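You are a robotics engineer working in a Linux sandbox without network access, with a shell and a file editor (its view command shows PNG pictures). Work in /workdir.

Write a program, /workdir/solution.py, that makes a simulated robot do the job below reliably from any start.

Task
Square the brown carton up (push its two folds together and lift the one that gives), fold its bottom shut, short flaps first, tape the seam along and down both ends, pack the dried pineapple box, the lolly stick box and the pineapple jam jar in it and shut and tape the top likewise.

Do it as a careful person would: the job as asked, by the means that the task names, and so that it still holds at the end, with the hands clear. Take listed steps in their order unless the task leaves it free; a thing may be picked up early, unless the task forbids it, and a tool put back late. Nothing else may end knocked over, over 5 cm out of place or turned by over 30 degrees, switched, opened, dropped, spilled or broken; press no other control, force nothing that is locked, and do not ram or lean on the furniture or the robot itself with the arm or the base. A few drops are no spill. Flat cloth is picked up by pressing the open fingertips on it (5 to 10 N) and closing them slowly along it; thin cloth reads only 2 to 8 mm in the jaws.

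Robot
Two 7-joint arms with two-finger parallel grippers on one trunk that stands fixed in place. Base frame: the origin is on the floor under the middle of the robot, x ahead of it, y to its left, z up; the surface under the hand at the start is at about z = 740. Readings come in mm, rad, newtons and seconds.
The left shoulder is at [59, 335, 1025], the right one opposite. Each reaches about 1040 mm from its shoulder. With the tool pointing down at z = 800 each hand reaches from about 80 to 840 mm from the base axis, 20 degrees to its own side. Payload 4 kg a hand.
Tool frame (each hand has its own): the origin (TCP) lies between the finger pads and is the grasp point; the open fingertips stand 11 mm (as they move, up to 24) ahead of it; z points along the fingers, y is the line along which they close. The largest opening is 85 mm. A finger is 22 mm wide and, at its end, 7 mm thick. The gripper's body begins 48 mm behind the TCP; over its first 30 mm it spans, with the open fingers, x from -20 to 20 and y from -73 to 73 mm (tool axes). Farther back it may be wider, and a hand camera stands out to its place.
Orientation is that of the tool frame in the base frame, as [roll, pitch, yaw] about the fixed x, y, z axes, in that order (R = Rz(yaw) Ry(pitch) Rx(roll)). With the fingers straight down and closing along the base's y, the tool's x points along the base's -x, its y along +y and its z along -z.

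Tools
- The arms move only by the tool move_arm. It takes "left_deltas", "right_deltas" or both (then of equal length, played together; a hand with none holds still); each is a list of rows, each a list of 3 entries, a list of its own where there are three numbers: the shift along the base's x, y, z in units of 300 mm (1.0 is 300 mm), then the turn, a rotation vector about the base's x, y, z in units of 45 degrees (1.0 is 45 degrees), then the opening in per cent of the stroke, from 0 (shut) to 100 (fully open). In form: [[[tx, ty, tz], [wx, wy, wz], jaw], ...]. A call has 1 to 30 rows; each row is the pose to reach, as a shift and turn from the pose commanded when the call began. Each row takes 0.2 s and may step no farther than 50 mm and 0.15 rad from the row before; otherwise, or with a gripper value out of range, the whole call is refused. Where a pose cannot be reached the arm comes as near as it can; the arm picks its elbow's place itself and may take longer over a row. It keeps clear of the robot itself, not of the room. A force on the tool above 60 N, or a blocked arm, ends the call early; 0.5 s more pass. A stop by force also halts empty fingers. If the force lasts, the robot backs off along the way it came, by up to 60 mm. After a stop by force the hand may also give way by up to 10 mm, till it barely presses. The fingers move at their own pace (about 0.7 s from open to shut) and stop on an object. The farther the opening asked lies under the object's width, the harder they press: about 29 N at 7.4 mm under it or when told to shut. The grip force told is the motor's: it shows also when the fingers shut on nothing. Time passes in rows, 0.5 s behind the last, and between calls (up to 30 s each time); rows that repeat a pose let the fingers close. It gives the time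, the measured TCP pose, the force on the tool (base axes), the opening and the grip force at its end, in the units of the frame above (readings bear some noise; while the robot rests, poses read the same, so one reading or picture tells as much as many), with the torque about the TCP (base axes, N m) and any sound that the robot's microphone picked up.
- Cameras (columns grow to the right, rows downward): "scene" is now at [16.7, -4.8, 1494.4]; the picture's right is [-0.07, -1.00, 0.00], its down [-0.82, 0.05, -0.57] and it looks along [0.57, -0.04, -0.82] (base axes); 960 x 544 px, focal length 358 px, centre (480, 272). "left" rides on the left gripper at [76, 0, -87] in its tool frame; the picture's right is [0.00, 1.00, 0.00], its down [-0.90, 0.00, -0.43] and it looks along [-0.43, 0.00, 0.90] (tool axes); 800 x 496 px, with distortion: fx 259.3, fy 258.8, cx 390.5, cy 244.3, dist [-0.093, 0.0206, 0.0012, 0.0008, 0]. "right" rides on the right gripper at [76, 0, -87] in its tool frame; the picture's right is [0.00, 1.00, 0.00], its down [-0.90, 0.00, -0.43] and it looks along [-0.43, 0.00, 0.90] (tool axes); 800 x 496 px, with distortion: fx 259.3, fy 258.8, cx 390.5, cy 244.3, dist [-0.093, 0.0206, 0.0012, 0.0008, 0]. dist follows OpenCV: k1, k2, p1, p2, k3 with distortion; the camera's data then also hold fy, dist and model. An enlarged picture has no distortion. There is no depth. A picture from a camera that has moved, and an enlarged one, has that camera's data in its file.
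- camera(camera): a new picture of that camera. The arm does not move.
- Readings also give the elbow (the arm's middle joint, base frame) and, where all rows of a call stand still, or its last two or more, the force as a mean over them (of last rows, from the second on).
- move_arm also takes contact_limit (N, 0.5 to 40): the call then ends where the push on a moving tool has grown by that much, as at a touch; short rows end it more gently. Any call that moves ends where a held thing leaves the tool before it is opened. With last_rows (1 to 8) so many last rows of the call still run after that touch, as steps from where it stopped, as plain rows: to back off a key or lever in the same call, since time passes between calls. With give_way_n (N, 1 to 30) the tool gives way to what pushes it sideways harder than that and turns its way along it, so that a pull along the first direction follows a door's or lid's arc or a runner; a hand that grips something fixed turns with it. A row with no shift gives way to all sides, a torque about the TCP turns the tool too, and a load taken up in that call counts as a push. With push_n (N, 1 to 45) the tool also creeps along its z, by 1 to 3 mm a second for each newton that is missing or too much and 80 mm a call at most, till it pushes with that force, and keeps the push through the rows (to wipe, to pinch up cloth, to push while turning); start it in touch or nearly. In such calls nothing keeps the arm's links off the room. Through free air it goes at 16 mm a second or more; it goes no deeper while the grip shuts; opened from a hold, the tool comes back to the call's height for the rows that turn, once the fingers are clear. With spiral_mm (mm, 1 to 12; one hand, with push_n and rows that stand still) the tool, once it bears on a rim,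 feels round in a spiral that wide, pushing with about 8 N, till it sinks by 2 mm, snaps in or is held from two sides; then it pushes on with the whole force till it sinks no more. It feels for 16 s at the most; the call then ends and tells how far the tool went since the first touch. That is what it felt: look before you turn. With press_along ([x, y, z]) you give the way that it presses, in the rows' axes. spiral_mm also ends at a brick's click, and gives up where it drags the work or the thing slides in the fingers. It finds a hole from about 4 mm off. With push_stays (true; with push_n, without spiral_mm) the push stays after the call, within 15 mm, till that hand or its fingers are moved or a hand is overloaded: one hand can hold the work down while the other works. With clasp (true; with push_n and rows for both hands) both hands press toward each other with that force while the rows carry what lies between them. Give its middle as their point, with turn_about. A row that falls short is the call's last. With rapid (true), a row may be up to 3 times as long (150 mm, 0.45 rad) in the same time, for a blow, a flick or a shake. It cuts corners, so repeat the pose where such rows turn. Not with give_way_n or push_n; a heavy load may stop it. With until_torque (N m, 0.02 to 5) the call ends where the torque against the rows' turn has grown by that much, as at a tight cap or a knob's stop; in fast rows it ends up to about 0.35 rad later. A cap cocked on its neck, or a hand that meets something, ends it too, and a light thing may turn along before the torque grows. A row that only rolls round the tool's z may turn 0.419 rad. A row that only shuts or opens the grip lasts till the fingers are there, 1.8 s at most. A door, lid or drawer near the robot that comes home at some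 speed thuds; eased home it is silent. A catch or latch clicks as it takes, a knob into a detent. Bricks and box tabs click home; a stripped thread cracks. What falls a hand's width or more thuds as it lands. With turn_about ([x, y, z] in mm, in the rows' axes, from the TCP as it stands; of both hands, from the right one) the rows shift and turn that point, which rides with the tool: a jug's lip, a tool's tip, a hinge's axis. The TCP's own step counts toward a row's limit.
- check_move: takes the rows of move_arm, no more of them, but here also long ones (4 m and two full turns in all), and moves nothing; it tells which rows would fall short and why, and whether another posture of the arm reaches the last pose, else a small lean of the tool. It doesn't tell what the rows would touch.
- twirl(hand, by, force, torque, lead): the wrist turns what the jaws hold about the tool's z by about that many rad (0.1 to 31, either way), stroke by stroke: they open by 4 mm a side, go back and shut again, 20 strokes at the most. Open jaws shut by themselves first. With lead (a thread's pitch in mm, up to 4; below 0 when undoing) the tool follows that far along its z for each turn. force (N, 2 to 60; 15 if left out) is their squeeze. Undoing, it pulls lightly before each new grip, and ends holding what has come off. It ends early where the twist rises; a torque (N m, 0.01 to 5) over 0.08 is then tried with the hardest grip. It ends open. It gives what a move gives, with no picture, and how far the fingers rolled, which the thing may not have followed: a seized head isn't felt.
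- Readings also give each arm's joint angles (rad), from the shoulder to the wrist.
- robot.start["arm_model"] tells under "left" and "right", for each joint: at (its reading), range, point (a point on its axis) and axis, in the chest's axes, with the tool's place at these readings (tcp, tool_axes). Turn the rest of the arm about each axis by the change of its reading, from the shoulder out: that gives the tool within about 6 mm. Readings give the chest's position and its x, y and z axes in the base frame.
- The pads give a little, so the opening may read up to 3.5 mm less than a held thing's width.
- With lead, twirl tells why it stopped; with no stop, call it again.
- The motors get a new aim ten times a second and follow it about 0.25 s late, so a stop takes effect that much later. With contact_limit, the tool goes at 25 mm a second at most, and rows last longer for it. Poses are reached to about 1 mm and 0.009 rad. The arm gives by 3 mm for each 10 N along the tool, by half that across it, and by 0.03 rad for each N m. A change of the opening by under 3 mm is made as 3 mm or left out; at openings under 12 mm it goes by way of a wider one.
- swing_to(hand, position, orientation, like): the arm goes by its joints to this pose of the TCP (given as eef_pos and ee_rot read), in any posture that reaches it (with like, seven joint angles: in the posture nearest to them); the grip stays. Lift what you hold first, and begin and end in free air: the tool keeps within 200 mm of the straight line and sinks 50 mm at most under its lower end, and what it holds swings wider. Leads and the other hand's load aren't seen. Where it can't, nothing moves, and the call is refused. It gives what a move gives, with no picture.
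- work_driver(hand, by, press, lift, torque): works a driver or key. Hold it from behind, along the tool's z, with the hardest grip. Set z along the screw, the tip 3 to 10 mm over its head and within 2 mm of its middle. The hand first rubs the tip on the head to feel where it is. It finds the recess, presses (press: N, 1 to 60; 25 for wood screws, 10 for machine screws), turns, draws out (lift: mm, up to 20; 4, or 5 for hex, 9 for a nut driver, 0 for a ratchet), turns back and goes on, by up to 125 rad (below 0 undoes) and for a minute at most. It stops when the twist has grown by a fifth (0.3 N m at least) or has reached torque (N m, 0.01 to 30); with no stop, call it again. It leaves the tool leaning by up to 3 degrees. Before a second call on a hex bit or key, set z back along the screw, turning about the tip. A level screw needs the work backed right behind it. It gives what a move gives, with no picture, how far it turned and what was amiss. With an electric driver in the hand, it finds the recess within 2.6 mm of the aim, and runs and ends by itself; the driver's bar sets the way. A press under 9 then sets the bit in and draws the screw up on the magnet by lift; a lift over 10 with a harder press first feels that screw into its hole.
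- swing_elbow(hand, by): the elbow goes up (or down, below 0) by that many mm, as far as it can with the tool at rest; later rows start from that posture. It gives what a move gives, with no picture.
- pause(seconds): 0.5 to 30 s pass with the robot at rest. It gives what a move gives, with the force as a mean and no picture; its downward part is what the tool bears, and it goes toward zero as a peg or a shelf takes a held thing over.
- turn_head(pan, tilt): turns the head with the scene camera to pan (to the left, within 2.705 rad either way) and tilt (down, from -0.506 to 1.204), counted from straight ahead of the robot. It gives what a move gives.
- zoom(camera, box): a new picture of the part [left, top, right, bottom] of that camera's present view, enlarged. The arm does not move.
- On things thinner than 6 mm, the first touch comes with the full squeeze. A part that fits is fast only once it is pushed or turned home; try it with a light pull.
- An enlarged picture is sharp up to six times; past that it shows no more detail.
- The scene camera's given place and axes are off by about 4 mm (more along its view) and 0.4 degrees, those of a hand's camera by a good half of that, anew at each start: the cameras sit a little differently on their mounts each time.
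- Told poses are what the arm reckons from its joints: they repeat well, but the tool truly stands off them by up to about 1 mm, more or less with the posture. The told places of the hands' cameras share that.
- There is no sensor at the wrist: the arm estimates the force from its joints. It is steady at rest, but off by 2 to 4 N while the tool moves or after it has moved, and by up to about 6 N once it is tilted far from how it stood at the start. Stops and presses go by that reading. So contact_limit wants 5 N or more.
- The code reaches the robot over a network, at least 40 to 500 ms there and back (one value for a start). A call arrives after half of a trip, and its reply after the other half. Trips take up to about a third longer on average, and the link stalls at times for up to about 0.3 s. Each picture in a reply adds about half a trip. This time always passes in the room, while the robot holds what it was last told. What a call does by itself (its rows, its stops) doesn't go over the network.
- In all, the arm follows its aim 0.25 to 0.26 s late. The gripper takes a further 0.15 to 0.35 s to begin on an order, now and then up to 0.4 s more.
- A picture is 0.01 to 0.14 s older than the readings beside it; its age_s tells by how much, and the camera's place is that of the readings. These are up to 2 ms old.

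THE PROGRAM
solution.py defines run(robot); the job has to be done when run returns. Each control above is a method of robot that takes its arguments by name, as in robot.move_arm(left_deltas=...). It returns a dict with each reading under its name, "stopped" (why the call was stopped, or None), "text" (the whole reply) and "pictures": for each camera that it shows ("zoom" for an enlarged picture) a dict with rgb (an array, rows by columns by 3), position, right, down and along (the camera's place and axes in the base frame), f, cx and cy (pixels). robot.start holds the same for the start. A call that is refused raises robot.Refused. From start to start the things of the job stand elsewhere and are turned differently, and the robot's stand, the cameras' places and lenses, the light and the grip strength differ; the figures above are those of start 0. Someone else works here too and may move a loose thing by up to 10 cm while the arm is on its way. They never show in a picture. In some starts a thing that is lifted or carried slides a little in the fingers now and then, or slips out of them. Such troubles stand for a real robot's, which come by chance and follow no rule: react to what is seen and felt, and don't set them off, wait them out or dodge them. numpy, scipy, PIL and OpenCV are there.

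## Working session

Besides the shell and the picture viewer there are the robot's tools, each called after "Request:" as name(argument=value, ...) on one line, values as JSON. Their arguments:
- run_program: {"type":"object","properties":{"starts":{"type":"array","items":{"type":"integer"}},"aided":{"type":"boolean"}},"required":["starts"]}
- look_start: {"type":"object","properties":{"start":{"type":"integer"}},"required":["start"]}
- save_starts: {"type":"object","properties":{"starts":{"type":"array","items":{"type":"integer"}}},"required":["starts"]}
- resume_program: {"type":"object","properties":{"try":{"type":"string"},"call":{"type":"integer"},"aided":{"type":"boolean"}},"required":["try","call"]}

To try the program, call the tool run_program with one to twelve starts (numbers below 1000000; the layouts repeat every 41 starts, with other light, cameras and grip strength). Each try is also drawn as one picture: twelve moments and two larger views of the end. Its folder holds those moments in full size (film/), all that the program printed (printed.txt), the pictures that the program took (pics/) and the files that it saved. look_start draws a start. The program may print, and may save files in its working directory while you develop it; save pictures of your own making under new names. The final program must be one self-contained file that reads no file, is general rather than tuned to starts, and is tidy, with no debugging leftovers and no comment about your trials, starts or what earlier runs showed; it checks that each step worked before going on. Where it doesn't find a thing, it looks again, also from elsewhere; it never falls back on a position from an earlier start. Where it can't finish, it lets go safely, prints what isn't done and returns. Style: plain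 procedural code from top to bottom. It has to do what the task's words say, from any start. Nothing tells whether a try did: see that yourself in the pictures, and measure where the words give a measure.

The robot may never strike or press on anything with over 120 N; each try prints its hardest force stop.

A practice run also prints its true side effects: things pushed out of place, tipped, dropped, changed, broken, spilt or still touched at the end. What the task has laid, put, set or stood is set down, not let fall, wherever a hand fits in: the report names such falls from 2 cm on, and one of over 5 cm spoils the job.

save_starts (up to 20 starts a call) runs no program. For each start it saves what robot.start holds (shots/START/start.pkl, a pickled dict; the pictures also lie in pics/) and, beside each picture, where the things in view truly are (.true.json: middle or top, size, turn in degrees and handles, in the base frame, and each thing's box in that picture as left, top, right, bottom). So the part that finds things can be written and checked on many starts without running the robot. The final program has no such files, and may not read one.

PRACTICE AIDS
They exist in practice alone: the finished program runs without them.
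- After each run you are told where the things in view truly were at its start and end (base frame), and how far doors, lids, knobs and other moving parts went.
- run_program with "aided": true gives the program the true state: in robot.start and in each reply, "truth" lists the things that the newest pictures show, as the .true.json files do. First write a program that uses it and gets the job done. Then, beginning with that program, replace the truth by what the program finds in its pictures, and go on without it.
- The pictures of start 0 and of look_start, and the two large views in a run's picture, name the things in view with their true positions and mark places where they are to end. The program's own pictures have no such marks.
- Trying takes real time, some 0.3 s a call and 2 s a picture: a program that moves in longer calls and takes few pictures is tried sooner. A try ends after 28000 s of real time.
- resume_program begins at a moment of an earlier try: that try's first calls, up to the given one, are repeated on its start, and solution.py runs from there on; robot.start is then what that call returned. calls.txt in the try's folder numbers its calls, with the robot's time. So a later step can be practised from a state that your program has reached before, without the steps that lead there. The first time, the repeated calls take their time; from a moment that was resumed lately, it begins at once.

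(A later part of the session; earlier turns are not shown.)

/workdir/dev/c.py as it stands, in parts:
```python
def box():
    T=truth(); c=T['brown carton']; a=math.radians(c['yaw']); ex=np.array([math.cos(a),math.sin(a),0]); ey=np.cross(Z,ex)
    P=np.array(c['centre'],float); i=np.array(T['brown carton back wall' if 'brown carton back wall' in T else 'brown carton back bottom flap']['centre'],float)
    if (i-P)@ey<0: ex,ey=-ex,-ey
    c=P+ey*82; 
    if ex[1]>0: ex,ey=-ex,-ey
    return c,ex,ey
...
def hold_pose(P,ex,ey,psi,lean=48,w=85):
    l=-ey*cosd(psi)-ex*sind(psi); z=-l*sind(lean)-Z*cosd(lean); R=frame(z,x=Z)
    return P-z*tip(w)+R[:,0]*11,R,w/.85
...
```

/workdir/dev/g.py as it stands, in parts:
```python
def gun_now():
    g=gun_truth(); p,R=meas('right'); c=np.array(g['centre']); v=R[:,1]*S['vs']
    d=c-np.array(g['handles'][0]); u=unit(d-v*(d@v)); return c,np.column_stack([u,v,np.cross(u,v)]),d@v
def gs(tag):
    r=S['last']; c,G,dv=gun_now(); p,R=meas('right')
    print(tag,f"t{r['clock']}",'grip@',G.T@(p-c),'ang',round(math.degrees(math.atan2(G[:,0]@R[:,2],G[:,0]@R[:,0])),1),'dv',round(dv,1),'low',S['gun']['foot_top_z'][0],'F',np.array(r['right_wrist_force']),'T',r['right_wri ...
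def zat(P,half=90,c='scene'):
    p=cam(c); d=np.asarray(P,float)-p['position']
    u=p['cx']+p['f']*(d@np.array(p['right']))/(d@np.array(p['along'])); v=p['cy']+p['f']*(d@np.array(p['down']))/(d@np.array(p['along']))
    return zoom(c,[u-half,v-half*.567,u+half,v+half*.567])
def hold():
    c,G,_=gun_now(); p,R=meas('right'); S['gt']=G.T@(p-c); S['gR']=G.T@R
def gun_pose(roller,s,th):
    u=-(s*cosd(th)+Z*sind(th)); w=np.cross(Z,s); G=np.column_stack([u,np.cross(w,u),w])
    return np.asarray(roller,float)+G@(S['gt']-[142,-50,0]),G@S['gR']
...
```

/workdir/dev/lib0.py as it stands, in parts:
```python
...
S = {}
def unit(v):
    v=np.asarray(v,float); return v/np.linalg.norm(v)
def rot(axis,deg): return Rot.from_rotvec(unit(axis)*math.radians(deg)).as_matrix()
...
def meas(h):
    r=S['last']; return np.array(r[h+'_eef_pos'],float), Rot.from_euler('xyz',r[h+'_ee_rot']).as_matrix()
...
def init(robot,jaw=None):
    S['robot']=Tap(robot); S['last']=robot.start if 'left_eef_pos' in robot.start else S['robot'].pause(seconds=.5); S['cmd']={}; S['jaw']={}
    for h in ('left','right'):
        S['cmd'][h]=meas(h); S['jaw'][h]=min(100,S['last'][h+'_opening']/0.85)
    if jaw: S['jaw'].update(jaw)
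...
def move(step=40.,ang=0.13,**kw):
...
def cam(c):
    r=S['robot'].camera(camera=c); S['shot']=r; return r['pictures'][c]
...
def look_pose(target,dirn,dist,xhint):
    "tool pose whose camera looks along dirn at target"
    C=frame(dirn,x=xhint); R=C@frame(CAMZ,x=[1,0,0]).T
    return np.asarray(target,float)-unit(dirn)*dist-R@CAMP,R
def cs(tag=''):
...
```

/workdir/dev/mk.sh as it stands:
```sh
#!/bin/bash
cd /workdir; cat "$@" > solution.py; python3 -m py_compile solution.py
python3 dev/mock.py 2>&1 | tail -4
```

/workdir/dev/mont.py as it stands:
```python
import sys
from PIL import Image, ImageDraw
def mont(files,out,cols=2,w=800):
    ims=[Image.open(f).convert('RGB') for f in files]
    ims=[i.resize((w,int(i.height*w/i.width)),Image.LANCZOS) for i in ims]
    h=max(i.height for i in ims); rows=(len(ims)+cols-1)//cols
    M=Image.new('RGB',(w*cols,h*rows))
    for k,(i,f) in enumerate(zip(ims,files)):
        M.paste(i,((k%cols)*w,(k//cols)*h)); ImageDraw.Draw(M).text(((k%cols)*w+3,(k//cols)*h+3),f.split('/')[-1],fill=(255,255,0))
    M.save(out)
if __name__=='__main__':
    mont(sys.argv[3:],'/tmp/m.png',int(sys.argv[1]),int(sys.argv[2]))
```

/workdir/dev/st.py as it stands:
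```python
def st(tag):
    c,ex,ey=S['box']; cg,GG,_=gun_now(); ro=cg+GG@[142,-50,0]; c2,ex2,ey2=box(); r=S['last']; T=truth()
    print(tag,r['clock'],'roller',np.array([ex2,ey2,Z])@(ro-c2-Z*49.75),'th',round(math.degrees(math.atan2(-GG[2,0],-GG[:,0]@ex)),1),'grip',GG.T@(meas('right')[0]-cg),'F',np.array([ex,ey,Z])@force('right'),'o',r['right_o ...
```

Request:
resume_program(try="034_start38", call=108, aided=true)

```text
start 38: the program ran to its end; ended at 256 s after 22 calls; force stops 0; side effects: order carton front bottom is still touched; order gun is still touched; picture: runs/035_start38/film.png
truly, at the start (base frame, mm): brown carton middle [451.0, -170.0, 742.0], turned -90.0 degrees; dried pineapple box middle [455.0, 149.0, 764.0], turned 103.0 degrees; brown carton inside top [408.0, -170.0, 823.0], turned -90.0 degrees; lolly stick box middle [538.0, 168.0, 759.0], turned 103.0 degrees; pineapple jam jar middle [377.0, 132.0, 774.0], turned 103.0 degrees; teal goods tray middle [460.0, 150.0, 745.0], turned 103.0 degrees; brown carton back wall middle [451.0, -330.0, 751.0], turned to 178.0 degrees (shut 90.0, open 0.0); brown carton back top flap middle [539.0, -330.0, 751.0], turned to 0.0 degrees (shut 90.0, open 0.0); brown carton back bottom flap middle [362.0, -330.0, 751.0], turned to 0.0 degrees (shut 90.0, open 0.0); brown carton left wall middle [451.0, -140.0, 748.0], turned to 2.0 degrees (shut 90.0, open 0.0); brown carton front top flap middle [539.0, -170.0, 742.0], turned to 0.0 degrees (shut 90.0, open 0.0); brown carton left top flap middle [535.0, -140.0, 748.0], turned to 0.0 degrees (shut 90.0, open 0.0); brown carton front bottom flap middle [362.0, -170.0, 742.0], turned to 0.0 degrees (shut 90.0, open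 0.0); brown carton left bottom flap middle [366.0, -140.0, 748.0], turned to 0.0 degrees (shut 90.0, open 0.0); carton leaflet middle [810.0, -250.0, 873.0], turned -90.0 degrees; red tape gun middle [460.0, -590.0, 769.0], turned 10.0 degrees
truly, at the end (base frame, mm): brown carton middle [347.0, -194.0, 869.0], turned -98.0 degrees; dried pineapple box middle [455.0, 149.0, 764.0], turned 103.0 degrees; brown carton inside top [428.0, -205.0, 911.0], turned -98.0 degrees; lolly stick box middle [538.0, 168.0, 759.0], turned 103.0 degrees; pineapple jam jar middle [377.0, 132.0, 774.0], turned 103.0 degrees; brown carton left bottom flap middle [436.0, -138.0, 913.0], turned to 90.0 degrees (shut 90.0, open 0.0); brown carton left wall middle [443.0, -98.0, 869.0], turned to 87.6 degrees (shut 90.0, open 0.0); brown carton front bottom flap middle [387.0, -200.0, 917.0], turned to 90.3 degrees (shut 90.0, open 0.0); brown carton back bottom flap middle [468.0, -217.0, 917.0], turned to 90.3 degrees (shut 90.0, open 0.0); brown carton back wall middle [508.0, -223.0, 869.0], turned to 92.4 degrees (shut 90.0, open 0.0); brown carton right bottom flap middle [419.0, -279.0, 913.0], turned to 90.0 degrees (shut 90.0, open 0.0); red tape gun middle [407.0, -335.0, 1059.0], turned 83.0 degrees; brown carton left top flap middle [443.0, -98.0, 784.0], turned to -0.0 degrees (shut 90.0, open 0.0); brown carton front top flap middle [347.0, -194.0, 780.0], turned to 0.7 degrees (shut 90.0, open 0.0); brown carton back top flap middle [507.0, -223.0, 780.0], turned to 1.0 degrees (shut 90.0, open 0.0); brown carton right wall middle [412.0, -319.0, 869.0], turned to 87.6 degrees (shut 90.0, open 0.0)
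truly, parts that move: brown carton back wall turns from 90 (shut) to 0 (open) degrees: 178 at the start, 92.4 to 178 on the way, 92.4 at the end; brown carton back top flap turns from 90 (shut) to 0 (open) degrees: 0 at the start, 0 to 1.8 on the way, 1 at the end; brown carton back bottom flap turns from 90 (shut) to 0 (open) degrees: 0 at the start, 0 to 90.3 on the way, 90.3 at the end; brown carton left wall turns from 90 (shut) to 0 (open) degrees: 2 at the start, 2 to 87.6 on the way, 87.6 at the end; brown carton front top flap turns from 90 (shut) to 0 (open) degrees: 0 at the start, -0.1 to 0.9 on the way, 0.7 at the end; brown carton left top flap turns from 90 (shut) to 0 (open) degrees: 0 at the start, 0 to 0 on the way, -0 at the end; brown carton front bottom flap turns from 90 (shut) to 0 (open) degrees: 0 at the start, 0 to 90.3 on the way, 90.3 at the end; brown carton left bottom flap turns from 90 (shut) to 0 (open) degrees: 0 at the start, 0 to 90 on the way, 90 at the end
(90, 10, 78) 226.4 roller [85.   1.1 11.9] th 77.8 grip [-126.5  -19.2   -0.4] F [-2.2  2.8  8.7] o 22.1 box [0. 0. 0.]  
(100, 10, 65) 230.1 roller [94.9 -2.2 11.6] th 64.5 grip [-126.1  -20.    -1.7] F [-1.7  2.6  5.9] o 22.4 box [0. 0. 0.] ['heard: rip'] 
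(110, 9, 50) 234.1 roller [105.9  -1.6   9.9] th 49.4 grip [-126.1  -19.7   -1. ] F [-2.9  2.3  5.1] o 22.7 box [0. 0. 0.]  
(118, 7, 45) 236.1 roller [112.6  -1.7   9.4] th 44.2 grip [-126.6  -20.2   -0.4] F [-2.9  2.7  3.6] o 22.7 box [0. 0. 0.]  
(122, 2, 42) 237.7 roller [116.6  -2.5   8.2] th 41.1 grip [-125.1  -23.2   -1.5] F [-1.7  2.9  6.5] o 23.5 box [0. 0. 0.]  
(122, -8, 42) 238.8 roller [113.9  -3.7   4.6] th 40.8 grip [-123.6  -28.7   -1.6] F [0.5 1.9 8.3] o 25.5 box [0. 0. 0.]  
(120, -25, 42) 240.2 roller [106.   -0.3  -3. ] th 40.5 grip [-121.7  -37.8   -0.2] F [-0.3  2.7  7.3] o 29.7 box [0. 0. 0.] ['heard: rip'] 
(120, -40, 42) 241.4 roller [102.6  -2.7  -9.7] th 40.3 grip [-118.5  -45.4   -1.1] F [-0.3  2.1  7.9] o 32.5 box [0. 0. 0.]  
(120, -58, 42) 242.8 roller [ 98.8  -6.4 -17.1] th 39.9 grip [-115.1  -53.7   -1.7] F [-0.7  2.4  7.1] o 36.1 box [0. 0. 0.] ['heard: rip'] 
50 245.7 roller [ 91.7  -5.2 -16.8] th 48.1 grip [-113.9  -58.    -1.5] F [0.5 2.8 5.4] o 38.1 box [0. 0. 0.] ['heard: rip'] 
57 247.7 roller [ 83.4  -7.4 -14.6] th 54.8 grip [-111.9  -62.9   -1.4] F [2.1 3.1 6.5] o 40.0 box [0. 0. 0.] ['heard: rip'] 
64 249.7 roller [ 74.   -7.9 -12.3] th 61.4 grip [-108.2  -68.    -2.2] F [ 3.   1.8 10. ] o 42.3 box [0. 0. 0.] ['heard: rip'] 
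70 251.5 roller [66.  -7.6 -9.9] th 67.3 grip [-104.2  -72.7   -1.9] F [ 1.7  2.  12. ] o 45.6 box [0. 0. 0.] ['heard: rip'] 
off 252.9 roller [82.5 -8.3 -9.9] th 67.0 grip [-103.2  -73.2   -1.7] F [-3.7  2.4  7.8] o 45.9 box [0. 0. 0.] ['heard: rip'] 
off 255.2 roller [121.7  -8.5  -9.9] th 66.9 grip [-103.1  -73.8   -1.8] F [-2.5  2.1  9.9] o 45.9 box [0. 0. 0.] ['heard: rip']
```

```bash
cd /workdir && python3 - <<'E'
s=open('dev/g.py').read()
a=s.index('    d=c-np.array'); b=s.index('def gs')
s=s[:a]+"    d=unit(c-np.array(g['handles'][0])); w=unit(np.cross(d,v)); u=rot(w,-10.0)@d; return c,np.column_stack([u,np.cross(w,u),w]),math.degrees(math.asin(u@v))\n"+s[b:]
open('dev/g.py','w').write(s)
E
python3 dev/mont.py 2 640 $(ls runs/035_start38/pics/*zoom.png)
```

```text
(no output)
```

View /tmp/m.png

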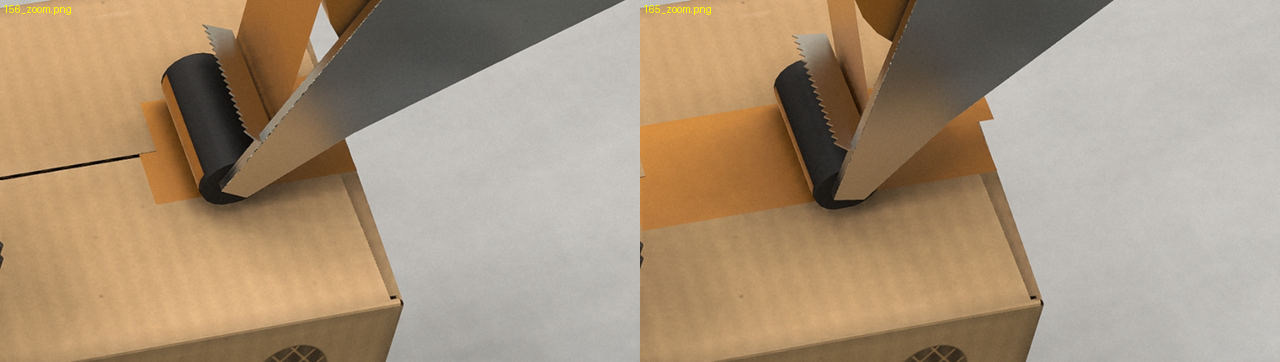

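```bash
cd /workdir; cat > dev/e12.py <<'E'
def main(robot):
    init(robot,{'left':100,'right':0}); S['vs']=-1; S['gunheld']=1; S['carry']=1
    cam('scene'); S['box']=c,ex,ey=box(); top=c+Z*49.75
    def G(a,h,th): return gun_pose(top+ex*a+Z*h,ex,th)
    p,R=meas('right'); move(right=(p+Z*2,R)); hold(); st('start')
    for a,h,th in ((95,10,80),(112,10,75),(124,9,65),(131,3,55),(131,-6,48),(126,-14,45),(122,-28,42),(122,-42,42),(122,-58,42)):
        move(right=G(a,h,th),step=5,ang=.04); st((a,h,th))
    zat(top+ex*113-Z*30,50); cam('right')
    for th in (50,57,64):
        move(right=G(122,-58,th),step=5,ang=.03); st(th)
    zat(top+ex*113-Z*30,50)
    move(right=G(140,-58,64),step=5,ang=.03); st('off')
    move(right=G(180,-58,64),step=5,ang=.03); st('off'); zat(top+ex*113-Z*30,50); cam('right')
E
dev/mk.sh dev/lib0.py dev/c.py dev/g.py dev/st.py dev/e12.py
```

```text
mock ok
```

Request:
resume_program(try="034_start38", call=108, aided=true)

```text
start 38: the program ran to its end; ended at 256 s after 24 calls; force stops 0; side effects: order carton back bottom is still touched; order carton front bottom is still touched; order gun is still touched; picture: runs/036_start38/film.png
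truly, at the start (base frame, mm): brown carton middle [451.0, -170.0, 742.0], turned -90.0 degrees; dried pineapple box middle [455.0, 149.0, 764.0], turned 103.0 degrees; brown carton inside top [408.0, -170.0, 823.0], turned -90.0 degrees; lolly stick box middle [538.0, 168.0, 759.0], turned 103.0 degrees; pineapple jam jar middle [377.0, 132.0, 774.0], turned 103.0 degrees; teal goods tray middle [460.0, 150.0, 745.0], turned 103.0 degrees; brown carton back wall middle [451.0, -330.0, 751.0], turned to 178.0 degrees (shut 90.0, open 0.0); brown carton back top flap middle [539.0, -330.0, 751.0], turned to 0.0 degrees (shut 90.0, open 0.0); brown carton back bottom flap middle [362.0, -330.0, 751.0], turned to 0.0 degrees (shut 90.0, open 0.0); brown carton left wall middle [451.0, -140.0, 748.0], turned to 2.0 degrees (shut 90.0, open 0.0); brown carton front top flap middle [539.0, -170.0, 742.0], turned to 0.0 degrees (shut 90.0, open 0.0); brown carton left top flap middle [535.0, -140.0, 748.0], turned to 0.0 degrees (shut 90.0, open 0.0); brown carton front bottom flap middle [362.0, -170.0, 742.0], turned to 0.0 degrees (shut 90.0, open 0.0); brown carton left bottom flap middle [366.0, -140.0, 748.0], turned to 0.0 degrees (shut 90.0, open 0.0); carton leaflet middle [810.0, -250.0, 873.0], turned -90.0 degrees; red tape gun middle [460.0, -590.0, 769.0], turned 10.0 degrees
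truly, at the end (base frame, mm): brown carton middle [348.0, -193.0, 869.0], turned -97.0 degrees; dried pineapple box middle [455.0, 149.0, 764.0], turned 103.0 degrees; brown carton inside top [429.0, -204.0, 911.0], turned -97.0 degrees; lolly stick box middle [538.0, 168.0, 759.0], turned 103.0 degrees; pineapple jam jar middle [377.0, 132.0, 774.0], turned 103.0 degrees; brown carton left bottom flap middle [436.0, -136.0, 913.0], turned to 90.0 degrees (shut 90.0, open 0.0); brown carton left wall middle [443.0, -96.0, 869.0], turned to 87.6 degrees (shut 90.0, open 0.0); brown carton front bottom flap middle [389.0, -198.0, 917.0], turned to 90.3 degrees (shut 90.0, open 0.0); brown carton back bottom flap middle [469.0, -215.0, 917.0], turned to 90.3 degrees (shut 90.0, open 0.0); brown carton back wall middle [510.0, -221.0, 869.0], turned to 92.4 degrees (shut 90.0, open 0.0); brown carton right bottom flap middle [421.0, -278.0, 913.0], turned to 90.0 degrees (shut 90.0, open 0.0); brown carton left top flap middle [443.0, -96.0, 784.0], turned to -0.0 degrees (shut 90.0, open 0.0); red tape gun middle [402.0, -406.0, 1001.0], turned 80.0 degrees; brown carton front top flap middle [348.0, -193.0, 780.0], turned to 0.4 degrees (shut 90.0, open 0.0); brown carton back top flap middle [509.0, -220.0, 780.0], turned to 1.2 degrees (shut 90.0, open 0.0); brown carton right wall middle [415.0, -318.0, 869.0], turned to 87.6 degrees (shut 90.0, open 0.0)
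truly, parts that move: brown carton back wall turns from 90 (shut) to 0 (open) degrees: 178 at the start, 92.4 to 178 on the way, 92.4 at the end; brown carton back top flap turns from 90 (shut) to 0 (open) degrees: 0 at the start, 0 to 1.2 on the way, 1.2 at the end; brown carton back bottom flap turns from 90 (shut) to 0 (open) degrees: 0 at the start, 0 to 90.3 on the way, 90.3 at the end; brown carton left wall turns from 90 (shut) to 0 (open) degrees: 2 at the start, 2 to 87.6 on the way, 87.6 at the end; brown carton front top flap turns from 90 (shut) to 0 (open) degrees: 0 at the start, 0 to 0.6 on the way, 0.4 at the end; brown carton left top flap turns from 90 (shut) to 0 (open) degrees: 0 at the start, 0 to 0 on the way, -0 at the end; brown carton front bottom flap turns from 90 (shut) to 0 (open) degrees: 0 at the start, 0 to 90.3 on the way, 90.3 at the end; brown carton left bottom flap turns from 90 (shut) to 0 (open) degrees: 0 at the start, 0 to 90 on the way, 90 at the end
start 226.0 roller [79.7  1.3 11. ] th 78.1 grip [-127.3  -16.6   -1.1] F [-3.1  1.6  6.3] o 22.1 box [0. 0. 0.]  
(95, 10, 80) 227.0 roller [95.7 -1.3 10.9] th 80.3 grip [-127.4  -17.    -1.6] F [-3.7  2.3 10.2] o 22.1 box [0. 0. 0.] ['heard: rip'] 
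(112, 10, 75) 229.5 roller [110.7   0.6  11.1] th 74.8 grip [-127.   -16.6   -0.2] F [-2.7  1.3  9.8] o 22.1 box [0. 0. 0.]  
(124, 9, 65) 232.7 roller [136.2  -0.1  -0. ] th 67.2 grip [-126.9  -15.9   -1. ] F [-1.8  1.1 -3.4] o 22.1 box [0. 0. 0.]  
(131, 3, 55) 235.7 roller [143.8  -0.6  -8.5] th 57.7 grip [-127.5  -16.6   -0.6] F [-1.3  1.7 -3.4] o 22.1 box [0. 0. 0.]  
(131, -6, 48) 238.1 roller [143.6  -0.2 -19.4] th 50.9 grip [-127.7  -16.7   -1.3] F [-0.9  3.2 -3.3] o 22.1 box [0. 0. 0.]  
(126, -14, 45) 239.5 roller [136.2   0.8 -27.1] th 47.4 grip [-127.9  -16.5   -0.8] F [-1.3  2.8 -3. ] o 22.1 box [0. 0. 0.]  
(122, -28, 42) 241.4 roller [131.8  -0.4 -40.7] th 44.3 grip [-126.7  -15.8   -0.4] F [-1.7  1.7 -2.4] o 22.1 box [0. 0. 0.]  
(122, -42, 42) 242.6 roller [132.1   0.4 -55.9] th 44.4 grip [-127.9  -16.2   -1.1] F [-1.5  2.6 -2.4] o 22.1 box [0. 0. 0.]  
(122, -58, 42) 244.0 roller [132.2  -0.7 -71.9] th 44.4 grip [-128.   -16.1   -0.5] F [-1.   1.9 -2.7] o 22.1 box [0. 0. 0.]  
50 247.5 roller [135.5   2.6 -71.2] th 52.9 grip [-127.6  -16.4   -0.2] F [ 2.3  3.5 -2.5] o 22.1 box [0. 0. 0.]  
57 249.5 roller [145.8  -1.5 -69.2] th 61.1 grip [-127.5  -17.2   -1.4] F [8.1 0.7 1.1] o 22.4 box [1.2 1.4 0. ]  
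64 251.6 roller [157.5   0.  -65.3] th 69.8 grip [-126.3  -16.7   -1.1] F [9.2 2.2 6.3] o 24.1 box [1.2 2.4 0. ]  
off 253.4 roller [153.5  -2.2 -67.9] th 66.3 grip [-127.2  -17.    -1. ] F [-1.8  1.9 -4. ] o 22.4 box [1.2 2.4 0. ]  
off 255.7 roller [193.5   0.3 -67.8] th 66.3 grip [-127.6  -15.8   -0.3] F [-2.1  1.8 -3.5] o 22.1 box [1.2 2.4 0. ] ['heard: snap']
```

```bash
cd /workdir; python3 dev/mont.py 2 640 $(ls runs/036_start38/pics/*zoom.png) $(ls runs/036_start38/pics/*right.png | tail -1)
```

```text
(no output)
```

View /tmp/m.png

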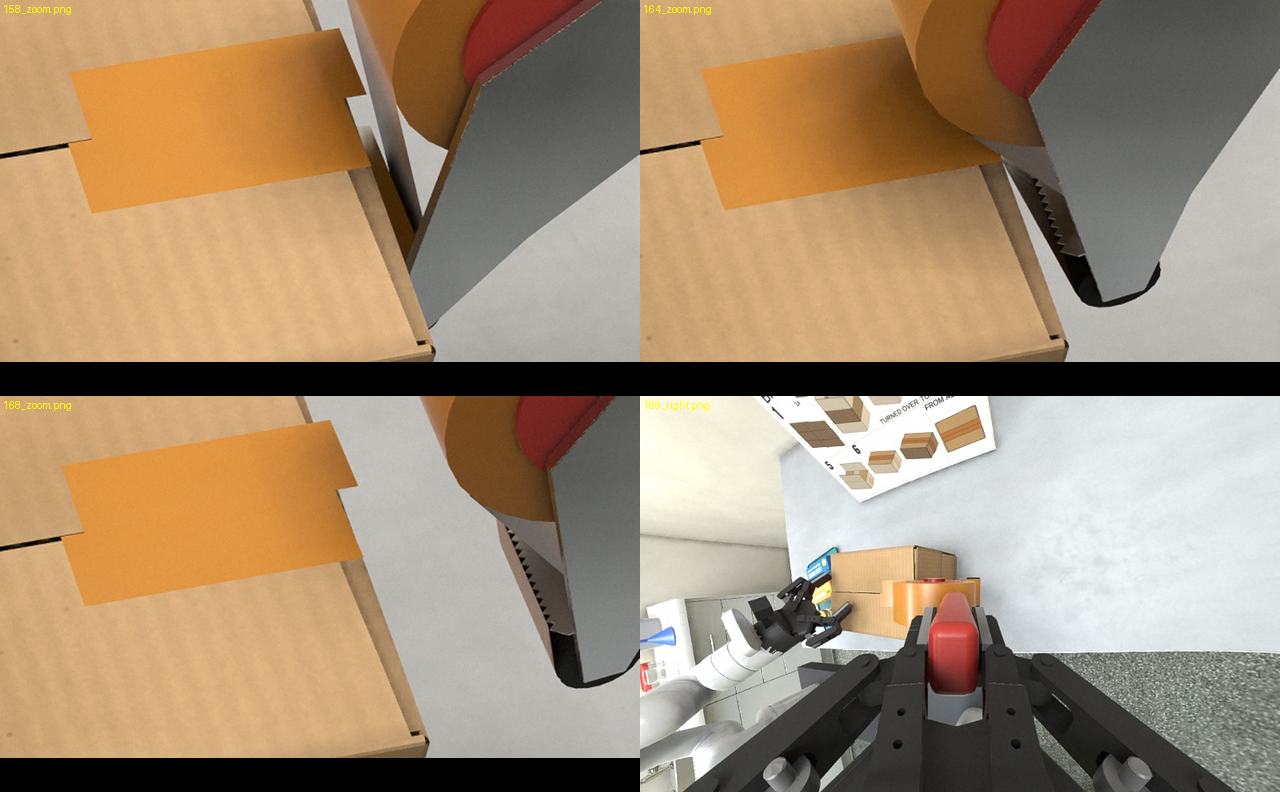

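```bash
cd /workdir
cat > dev/e12.py <<'E'
def main(robot):
    init(robot,{'left':100,'right':0}); S['vs']=-1; S['gunheld']=1; S['carry']=1
    cam('scene'); c,ex,ey=box(); top=c+Z*49.75
    p,R=S['cmd']['right']; move(right=(p,rot(R[:,1],52)@R),ang=.06); hold()
    H=top+ex*45; H2=top-ex*70
    move(left=[hold_pose(H+Z*70,ex,ey,42),hold_pose(H2+Z*70,ex,ey,42),hold_pose(H2+Z*20,ex,ey,42)],step=20); move(left=hold_pose(H2-Z*8,ex,ey,42),step=8)
    S['box']=c,ex,ey=box(); top=c+Z*49.75
    def G(a,h,th): return gun_pose(top+ex*a+Z*h,ex,th)
    move(right=[G(280,50,85),G(45,40,80)],step=30); hold()
    move(right=G(45,40,80)); st('over')
    for a,h,th in ((45,13,80),(55,13,80),(65,12.3,80),(75,11.5,80),(90,10.5,80),(112,10,75),(124,8,65),(131,2,55),(130,-6,46),(127,-12,42),(125,-22,42),(123,-32,42),(121,-42,42),(119,-52,42),(117,-62,42),(117,-72,42),(117,-80,42)):
        move(right=G(a,h,th),step=5,ang=.04); st((a,h,th))
    for a in (135,150,165,180,220): move(right=G(a,-80,42),step=8); st(a)
    move(right=G(260,0,42)); cam('right'); zat(top+ex*113-Z*30,90,'right')
    move(left=hold_pose(H2+Z*80,ex,ey,42),step=10); cs('left off'); cam('left'); cam('scene')
E
dev/mk.sh dev/lib0.py dev/c.py dev/g.py dev/st.py dev/e12.py
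```

```text
mock ok
```

Request:
resume_program(try="029_start38", call=92, aided=true)

```text
start 38: the program ran to its end; ended at 255 s after 35 calls; force stops 0; side effects: order gun is still touched; picture: runs/037_start38/film.png
truly, at the start (base frame, mm): brown carton middle [451.0, -170.0, 742.0], turned -90.0 degrees; dried pineapple box middle [455.0, 149.0, 764.0], turned 103.0 degrees; brown carton inside top [408.0, -170.0, 823.0], turned -90.0 degrees; lolly stick box middle [538.0, 168.0, 759.0], turned 103.0 degrees; pineapple jam jar middle [377.0, 132.0, 774.0], turned 103.0 degrees; teal goods tray middle [460.0, 150.0, 745.0], turned 103.0 degrees; brown carton back wall middle [451.0, -330.0, 751.0], turned to 178.0 degrees (shut 90.0, open 0.0); brown carton back top flap middle [539.0, -330.0, 751.0], turned to 0.0 degrees (shut 90.0, open 0.0); brown carton back bottom flap middle [362.0, -330.0, 751.0], turned to 0.0 degrees (shut 90.0, open 0.0); brown carton left wall middle [451.0, -140.0, 748.0], turned to 2.0 degrees (shut 90.0, open 0.0); brown carton front top flap middle [539.0, -170.0, 742.0], turned to 0.0 degrees (shut 90.0, open 0.0); brown carton left top flap middle [535.0, -140.0, 748.0], turned to 0.0 degrees (shut 90.0, open 0.0); brown carton front bottom flap middle [362.0, -170.0, 742.0], turned to 0.0 degrees (shut 90.0, open 0.0); brown carton left bottom flap middle [366.0, -140.0, 748.0], turned to 0.0 degrees (shut 90.0, open 0.0); carton leaflet middle [810.0, -250.0, 873.0], turned -90.0 degrees; red tape gun middle [460.0, -590.0, 769.0], turned 10.0 degrees
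truly, at the end (base frame, mm): brown carton middle [345.0, -193.0, 869.0], turned -98.0 degrees; dried pineapple box middle [455.0, 149.0, 764.0], turned 103.0 degrees; brown carton inside top [426.0, -205.0, 911.0], turned -98.0 degrees; lolly stick box middle [538.0, 168.0, 759.0], turned 103.0 degrees; pineapple jam jar middle [377.0, 132.0, 774.0], turned 103.0 degrees; brown carton left bottom flap middle [434.0, -137.0, 913.0], turned to 90.0 degrees (shut 90.0, open 0.0); brown carton front bottom flap middle [385.0, -199.0, 925.0], turned to 78.8 degrees (shut 90.0, open 0.0); brown carton back bottom flap middle [467.0, -217.0, 925.0], turned to 78.8 degrees (shut 90.0, open 0.0); brown carton left wall middle [442.0, -97.0, 869.0], turned to 87.6 degrees (shut 90.0, open 0.0); red tape gun middle [377.0, -533.0, 1046.0], turned 80.0 degrees; brown carton right bottom flap middle [417.0, -279.0, 913.0], turned to 90.0 degrees (shut 90.0, open 0.0); brown carton back wall middle [506.0, -223.0, 869.0], turned to 92.4 degrees (shut 90.0, open 0.0); brown carton left top flap middle [442.0, -97.0, 784.0], turned to -0.0 degrees (shut 90.0, open 0.0); brown carton right wall middle [409.0, -319.0, 869.0], turned to 87.6 degrees (shut 90.0, open 0.0); brown carton front top flap middle [346.0, -193.0, 780.0], turned to 1.4 degrees (shut 90.0, open 0.0); brown carton back top flap middle [506.0, -223.0, 780.0], turned to 0.4 degrees (shut 90.0, open 0.0)
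truly, parts that move: brown carton back wall turns from 90 (shut) to 0 (open) degrees: 178 at the start, 92.4 to 178 on the way, 92.4 at the end; brown carton back top flap turns from 90 (shut) to 0 (open) degrees: 0 at the start, 0 to 2.1 on the way, 0.4 at the end; brown carton back bottom flap turns from 90 (shut) to 0 (open) degrees: 0 at the start, 0 to 90.3 on the way, 78.8 at the end; brown carton left wall turns from 90 (shut) to 0 (open) degrees: 2 at the start, 2 to 87.6 on the way, 87.6 at the end; brown carton front top flap turns from 90 (shut) to 0 (open) degrees: 0 at the start, -0.3 to 1.4 on the way, 1.4 at the end; brown carton left top flap turns from 90 (shut) to 0 (open) degrees: 0 at the start, 0 to 0 on the way, -0 at the end; brown carton front bottom flap turns from 90 (shut) to 0 (open) degrees: 0 at the start, 0 to 90.3 on the way, 78.8 at the end; brown carton left bottom flap turns from 90 (shut) to 0 (open) degrees: 0 at the start, 0 to 90 on the way, 90 at the end
(90, 10.5, 80) 223.7 roller [87.1 -0.4 11.5] th 79.4 grip [-126.8  -16.1   -0.2] F [-1.4  1.4  3.1] o 22.1 box [-1.  0.  0.] ['heard: rip'] 
(112, 10, 75) 226.4 roller [110.1   1.4  11.1] th 74.7 grip [-127.8  -16.8   -0.3] F [-1.7  2.5  2.4] o 22.1 box [-1.  0.  0.]  
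(124, 8, 65) 229.4 roller [126.9   2.9   6.2] th 65.8 grip [-127.6  -16.4   -1. ] F [-2.8  2.  -3.9] o 22.1 box [-1.  0.  0.]  
(131, 2, 55) 232.4 roller [133.9   1.8  -1.4] th 55.9 grip [-127.7  -16.3   -0.4] F [-0.9  2.3 -2.6] o 22.1 box [-1.  0.  0.]  
(130, -6, 46) 235.0 roller [132.7   3.1  -9.5] th 46.8 grip [-127.6  -16.3    0.2] F [-1.4  3.2 -2.3] o 22.1 box [-1.  0.  0.]  
(127, -12, 42) 236.6 roller [129.4   4.4 -15.1] th 43.0 grip [-127.8  -16.5   -0.1] F [-0.6  1.8 -1.7] o 22.1 box [-1.  0.  0.]  
(125, -22, 42) 237.8 roller [127.1   2.9 -24.9] th 42.8 grip [-127.2  -16.2   -0.7] F [-0.8  3.4 -2.1] o 22.1 box [-1.  0.  0.]  
(123, -32, 42) 239.1 roller [127.3   2.7 -36.6] th 43.3 grip [-127.5  -16.5   -1. ] F [-0.8  1.8 -1.7] o 22.1 box [-1.  0.  0.]  
(121, -42, 42) 240.3 roller [127.5   2.4 -48.2] th 43.8 grip [-128.   -16.9   -0.7] F [ 0.1  2.3 -1.9] o 22.1 box [-1.  0.  0.]  
(119, -52, 42) 241.5 roller [127.3   2.6 -59.6] th 44.2 grip [-127.5  -16.2   -0.5] F [ 1.3  1.1 -1.7] o 22.4 box [-1.  0.  0.]  
(117, -62, 42) 242.7 roller [127.4   4.7 -71.6] th 45.1 grip [-128.5  -17.3    0.5] F [ 0.3  1.9 -2.5] o 22.7 box [-1.  0.  0.]  
(117, -72, 42) 243.8 roller [125.3   4.4 -78.1] th 43.8 grip [-128.   -15.7   -0.8] F [ 3.3  2.9 -1.2] o 22.7 box [-1.  0.  0.]  
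(117, -80, 42) 244.8 roller [130.9   1.7 -87.1] th 44.6 grip [-127.9  -16.6   -0.5] F [ 6.8  4.2 -0.5] o 22.7 box [0.2 1.4 0. ]  
135 246.0 roller [142.3  -0.9 -86.2] th 43.8 grip [-127.5  -16.8   -1. ] F [-1.6  1.9 -2.8] o 22.7 box [0.2 1.4 0. ]  
150 247.0 roller [157.3   0.7 -86.1] th 43.8 grip [-127.7  -16.7    0. ] F [-2.   3.5 -3.6] o 22.7 box [0.2 1.4 0. ]  
165 248.1 roller [172.6  -0.2 -86.1] th 43.8 grip [-127.4  -16.5    0.2] F [-3.5  2.3 -4.2] o 22.7 box [0.2 1.4 0. ] ['heard: snap'] 
180 249.1 roller [186.8  -1.7 -86.2] th 43.8 grip [-127.7  -17.1   -0.7] F [-1.3  3.3 -4. ] o 22.7 box [0.2 1.4 0. ]  
220 250.7 roller [227.4  -3.1 -86.2] th 43.8 grip [-127.8  -16.9   -0.6] F [-2.9  2.7 -4.3] o 22.7 box [0.2 1.4 0. ]  
left off t255.0 c[345.0, -193.0, 869.0] yaw-98.0 tilt90 z[821.0, 917.0] bbf:79 fbf:79 lbf:90 lw:88 rbf:90 |l [ 437.6 -131.4 1008.3] F[ 1.6  3.  -2.3] |r [ 358.9 -637.1 1123.6] F[ 2.9  0.7 -3.9]
```

```bash
cd /workdir; head -6 runs/037_start38/printed.txt | cut -c1-170; tail -6 runs/037_start38/calls.txt | tr '\n' ';'; python3 dev/mont.py 2 640 $(ls runs/037_start38/pics/*.png | tail -4)
```

```text
over 217.0 roller [44.2 -1.3 39.7] th 80.0 grip [-127.3  -16.7   -0.3] F [ 0.3  1.6 -5.3] o 22.1 box [0. 0. 0.]  
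(45, 13, 80) 218.8 roller [44.1 -1.4 13.7] th 80.0 grip [-127.   -16.9   -0.2] F [ 1.1 -0.1 -0.9] o 22.1 box [0. 0. 0.]  
(55, 13, 80) 219.9 roller [54.3 -1.7 13.7] th 80.0 grip [-126.8  -17.    -0.1] F [-2.5  1.  -1.4] o 22.1 box [0. 0. 0.]  
(65, 12.3, 80) 221.1 roller [61.8 -0.4 12.5] th 79.4 grip [-127.2  -16.    -0.4] F [-1.8  1.7 -2.3] o 22.1 box [-1.  0.  0.]  
(75, 11.5, 80) 222.3 roller [72.  -0.8 11.5] th 79.4 grip [-127.7  -16.    -0.5] F [-2.8  0.4 -0.3] o 22.1 box [-1.  0.  0.]  
(90, 10.5, 80) 223.7 roller [87.1 -0.4 11.5] th 79.4 grip [-126.8  -16.1   -0.2] F [-1.4  1.4  3.1] o 22.1 box [-1.  0.  0.] ['heard: rip'] 
122 252.1 s camera;123 252.2 s camera;124 252.4 s zoom;125 255.0 s move_arm;126 255.1 s camera;127 255.3 s camera;
```

View /tmp/m.png

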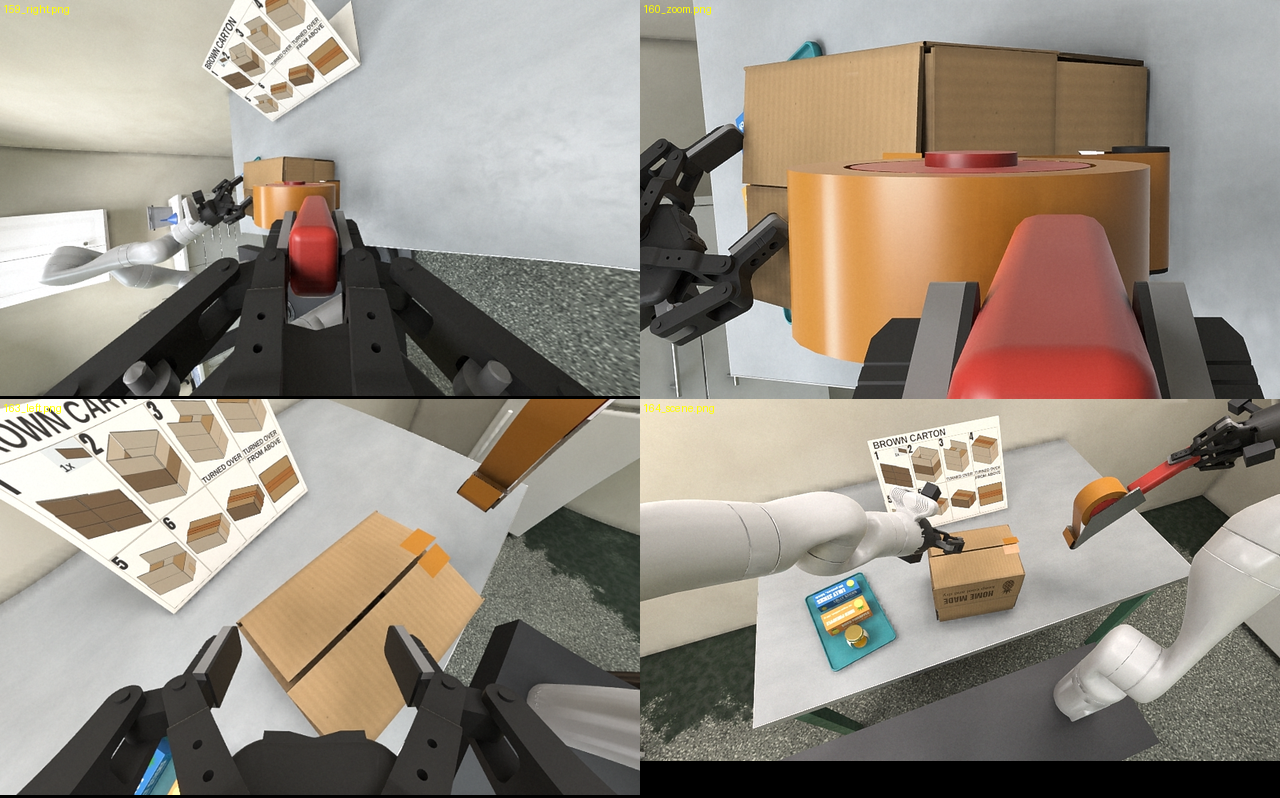

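```bash
cd /workdir
cat > dev/e12.py <<'E'
def main(robot):
    init(robot,{'left':100,'right':0}); S['vs']=-1; S['gunheld']=1; S['carry']=1
    cam('scene'); c,ex,ey=box(); top=c+Z*49.75
    p,R=S['cmd']['right']; move(right=(p,rot(R[:,1],52)@R),ang=.06); hold()
    H=top+ex*45; H2=top-ex*85; HP=lambda h:hold_pose(H2+Z*h,ex,ey,90,62)
    move(left=[hold_pose(H+Z*80,ex,ey,42),HP(80),HP(20)],step=20); move(left=HP(-14),step=8); cs('hold'); print(S['last']['left_joint angles'])
    S['box']=c,ex,ey=box(); top=c+Z*49.75
    def G(a,h,th): return gun_pose(top+ex*a+Z*h,ex,th)
    move(right=[G(280,50,85),G(20,45,78)],step=30); hold()
    move(right=G(-18,30,78),step=15); st('over'); cam('left')
    for a,h,th in ((-18,8,78),(0,8,78),(20,8,80),(40,8,82),(60,8,82),(80,8,82),(106,8,82),(112,14,82),(126,14,50),(131,0,20),(131,-6,5),(126,-6,5),(122,-6,5),(119,-6,5),(119,-16,5),(119,-26,5),(119,-36,5),(119,-46,5),(119,-56,5),(119,-70,5)):
        move(right=G(a,h,th),step=5,ang=.06); st((a,h,th))
    print(S['last']['right_joint angles'])
    move(right=[G(135,-70,5),G(200,-50,45)],step=10); st('off')
    move(right=G(300,30,80)); move(left=HP(80),step=10); cs('left off'); cam('left')
    p,R=look_pose(top+ex*113-Z*40,-ex*.7+ey*.7-Z*.5,330,[0,0,1]); cam('scene')
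    move(right=gun_pose(top+ex*260-ey*120+Z*20,ex,70)); zat(top+ex*113-Z*30,110,'right')
E
dev/mk.sh dev/lib0.py dev/c.py dev/g.py dev/st.py dev/e12.py
```

```text
mock ok
```

Request:
resume_program(try="029_start38", call=92, aided=true)

```text
start 38: the program ran to its end; ended at 221 s after 7 calls; force stops 0; side effects: order carton back bottom is still touched; order carton front bottom is still touched; picture: runs/038_start38/film.png
truly, at the start (base frame, mm): brown carton middle [451.0, -170.0, 742.0], turned -90.0 degrees; dried pineapple box middle [455.0, 149.0, 764.0], turned 103.0 degrees; brown carton inside top [408.0, -170.0, 823.0], turned -90.0 degrees; lolly stick box middle [538.0, 168.0, 759.0], turned 103.0 degrees; pineapple jam jar middle [377.0, 132.0, 774.0], turned 103.0 degrees; teal goods tray middle [460.0, 150.0, 745.0], turned 103.0 degrees; brown carton back wall middle [451.0, -330.0, 751.0], turned to 178.0 degrees (shut 90.0, open 0.0); brown carton back top flap middle [539.0, -330.0, 751.0], turned to 0.0 degrees (shut 90.0, open 0.0); brown carton back bottom flap middle [362.0, -330.0, 751.0], turned to 0.0 degrees (shut 90.0, open 0.0); brown carton left wall middle [451.0, -140.0, 748.0], turned to 2.0 degrees (shut 90.0, open 0.0); brown carton front top flap middle [539.0, -170.0, 742.0], turned to 0.0 degrees (shut 90.0, open 0.0); brown carton left top flap middle [535.0, -140.0, 748.0], turned to 0.0 degrees (shut 90.0, open 0.0); brown carton front bottom flap middle [362.0, -170.0, 742.0], turned to 0.0 degrees (shut 90.0, open 0.0); brown carton left bottom flap middle [366.0, -140.0, 748.0], turned to 0.0 degrees (shut 90.0, open 0.0); carton leaflet middle [810.0, -250.0, 873.0], turned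 -90.0 degrees; red tape gun middle [460.0, -590.0, 769.0], turned 10.0 degrees
truly, at the end (base frame, mm): brown carton middle [350.0, -189.0, 869.0], turned -96.0 degrees; dried pineapple box middle [455.0, 149.0, 764.0], turned 103.0 degrees; brown carton inside top [431.0, -198.0, 911.0], turned -96.0 degrees; lolly stick box middle [538.0, 168.0, 759.0], turned 103.0 degrees; pineapple jam jar middle [377.0, 132.0, 774.0], turned 103.0 degrees; brown carton left bottom flap middle [437.0, -130.0, 914.0], turned to 89.6 degrees (shut 90.0, open 0.0); brown carton left wall middle [443.0, -90.0, 869.0], turned to 87.9 degrees (shut 90.0, open 0.0); brown carton front bottom flap middle [390.0, -194.0, 921.0], turned to 84.9 degrees (shut 90.0, open 0.0); brown carton back bottom flap middle [472.0, -208.0, 922.0], turned to 83.0 degrees (shut 90.0, open 0.0); brown carton back wall middle [512.0, -213.0, 869.0], turned to 92.1 degrees (shut 90.0, open 0.0); brown carton left top flap middle [443.0, -90.0, 784.0], turned to 0.1 degrees (shut 90.0, open 0.0); brown carton right bottom flap middle [424.0, -272.0, 914.0], turned to 89.5 degrees (shut 90.0, open 0.0); brown carton front top flap middle [350.0, -189.0, 780.0], turned to 0.2 degrees (shut 90.0, open 0.0); brown carton right wall middle [418.0, -312.0, 869.0], turned to 87.9 degrees (shut 90.0, open 0.0); teal goods tray middle [460.0, 150.0, 745.0], turned 103.0 degrees; carton leaflet middle [810.0, -250.0, 873.0], turned -90.0 degrees
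truly, parts that move: brown carton back wall turns from 90 (shut) to 0 (open) degrees: 178 at the start, 92.1 to 178 on the way, 92.1 at the end; brown carton back top flap turns from 90 (shut) to 0 (open) degrees: 0 at the start, 0 to 1.7 on the way, 1.7 at the end; brown carton back bottom flap turns from 90 (shut) to 0 (open) degrees: 0 at the start, 0 to 90.3 on the way, 83 at the end; brown carton left wall turns from 90 (shut) to 0 (open) degrees: 2 at the start, 2 to 87.9 on the way, 87.9 at the end; brown carton front top flap turns from 90 (shut) to 0 (open) degrees: 0 at the start, 0 to 1.1 on the way, 0.2 at the end; brown carton left top flap turns from 90 (shut) to 0 (open) degrees: 0 at the start, 0 to 0.1 on the way, 0.1 at the end; brown carton front bottom flap turns from 90 (shut) to 0 (open) degrees: 0 at the start, 0 to 90.3 on the way, 84.9 at the end; brown carton left bottom flap turns from 90 (shut) to 0 (open) degrees: 0 at the start, 0 to 90 on the way, 89.6 at the end
hold t212.8 c[349.0, -193.0, 869.0] yaw-96.0 tilt90 z[821.0, 917.0] bbf:90 fbf:90 lbf:90 lw:88 rbf:90 |l [ 440.8 -114.1  931.8] F[-1.5  5.  30.1] |r [ 484.6 -602.1 1115.8] F[ 1.8 -0.2 -3.7] 
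[0.25, 0.747, -0.206, 1.838, 1.7, -0.913, -0.656]
  STOP stopped in row 11 (right hand): the held thing left the tool; the commanded pose is now the measured one
(stale gun)
['right hand out of reach, approached as far as the arm can: row 17 (row 17: joint 6 at its end (1 is at the shoulder); short by 15.0 mm and 0.017 rad)'] [[0.147, 0.218, -0.387, 0.709, 0.016, 2.051, -0.62]]
```

```bash
cd /workdir && tail -8 runs/038_start38/calls.txt | tr '\n' ';'; ls runs/038_start38/film runs/038_start38/pics | tr '\n' ' '; python3 dev/mont.py 2 640 $(ls runs/038_start38/film/* | sed -n '6p;12p')
```

```text
92 203.2 s camera;93 203.4 s camera;94 207.3 s move_arm;95 211.2 s move_arm;96 212.8 s move_arm;97 215.8 s move_arm;98 220.4 s move_arm;99 220.6 s camera;runs/038_start38/film: 00_203s.png 01_203s.png 02_203s.png 03_203s.png 04_203s.png 05_216s.png 06_216s.png 07_221s.png 08_221s.png 09_221s.png 10_221s.png 11_221s.png  runs/038_start38/pics: 125_left.json 125_left.png 126_scene.json 126_scene.png 133_scene.json 133_scene.png 
```

View /tmp/m.png

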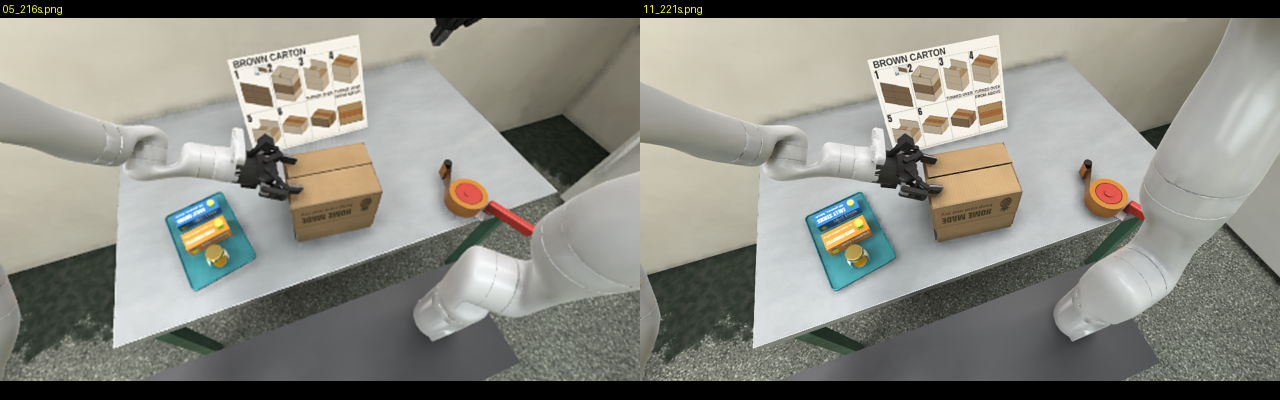

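```bash
cd /workdir; python3 - <<'E'
s=open('dev/e12.py').read()
s=s.replace("HP(-14)","HP(-7)").replace("    move(right=[G(280,50,85),G(20,45,78)],step=30); hold()","    gs('before'); move(right=G(280,50,85),step=30); gs('a'); move(right=G(20,45,78),step=30); gs('b'); hold()")
open('dev/e12.py','w').write(s)
E
dev/mk.sh dev/lib0.py dev/c.py dev/g.py dev/st.py dev/e12.py
```

```text
mock ok
```

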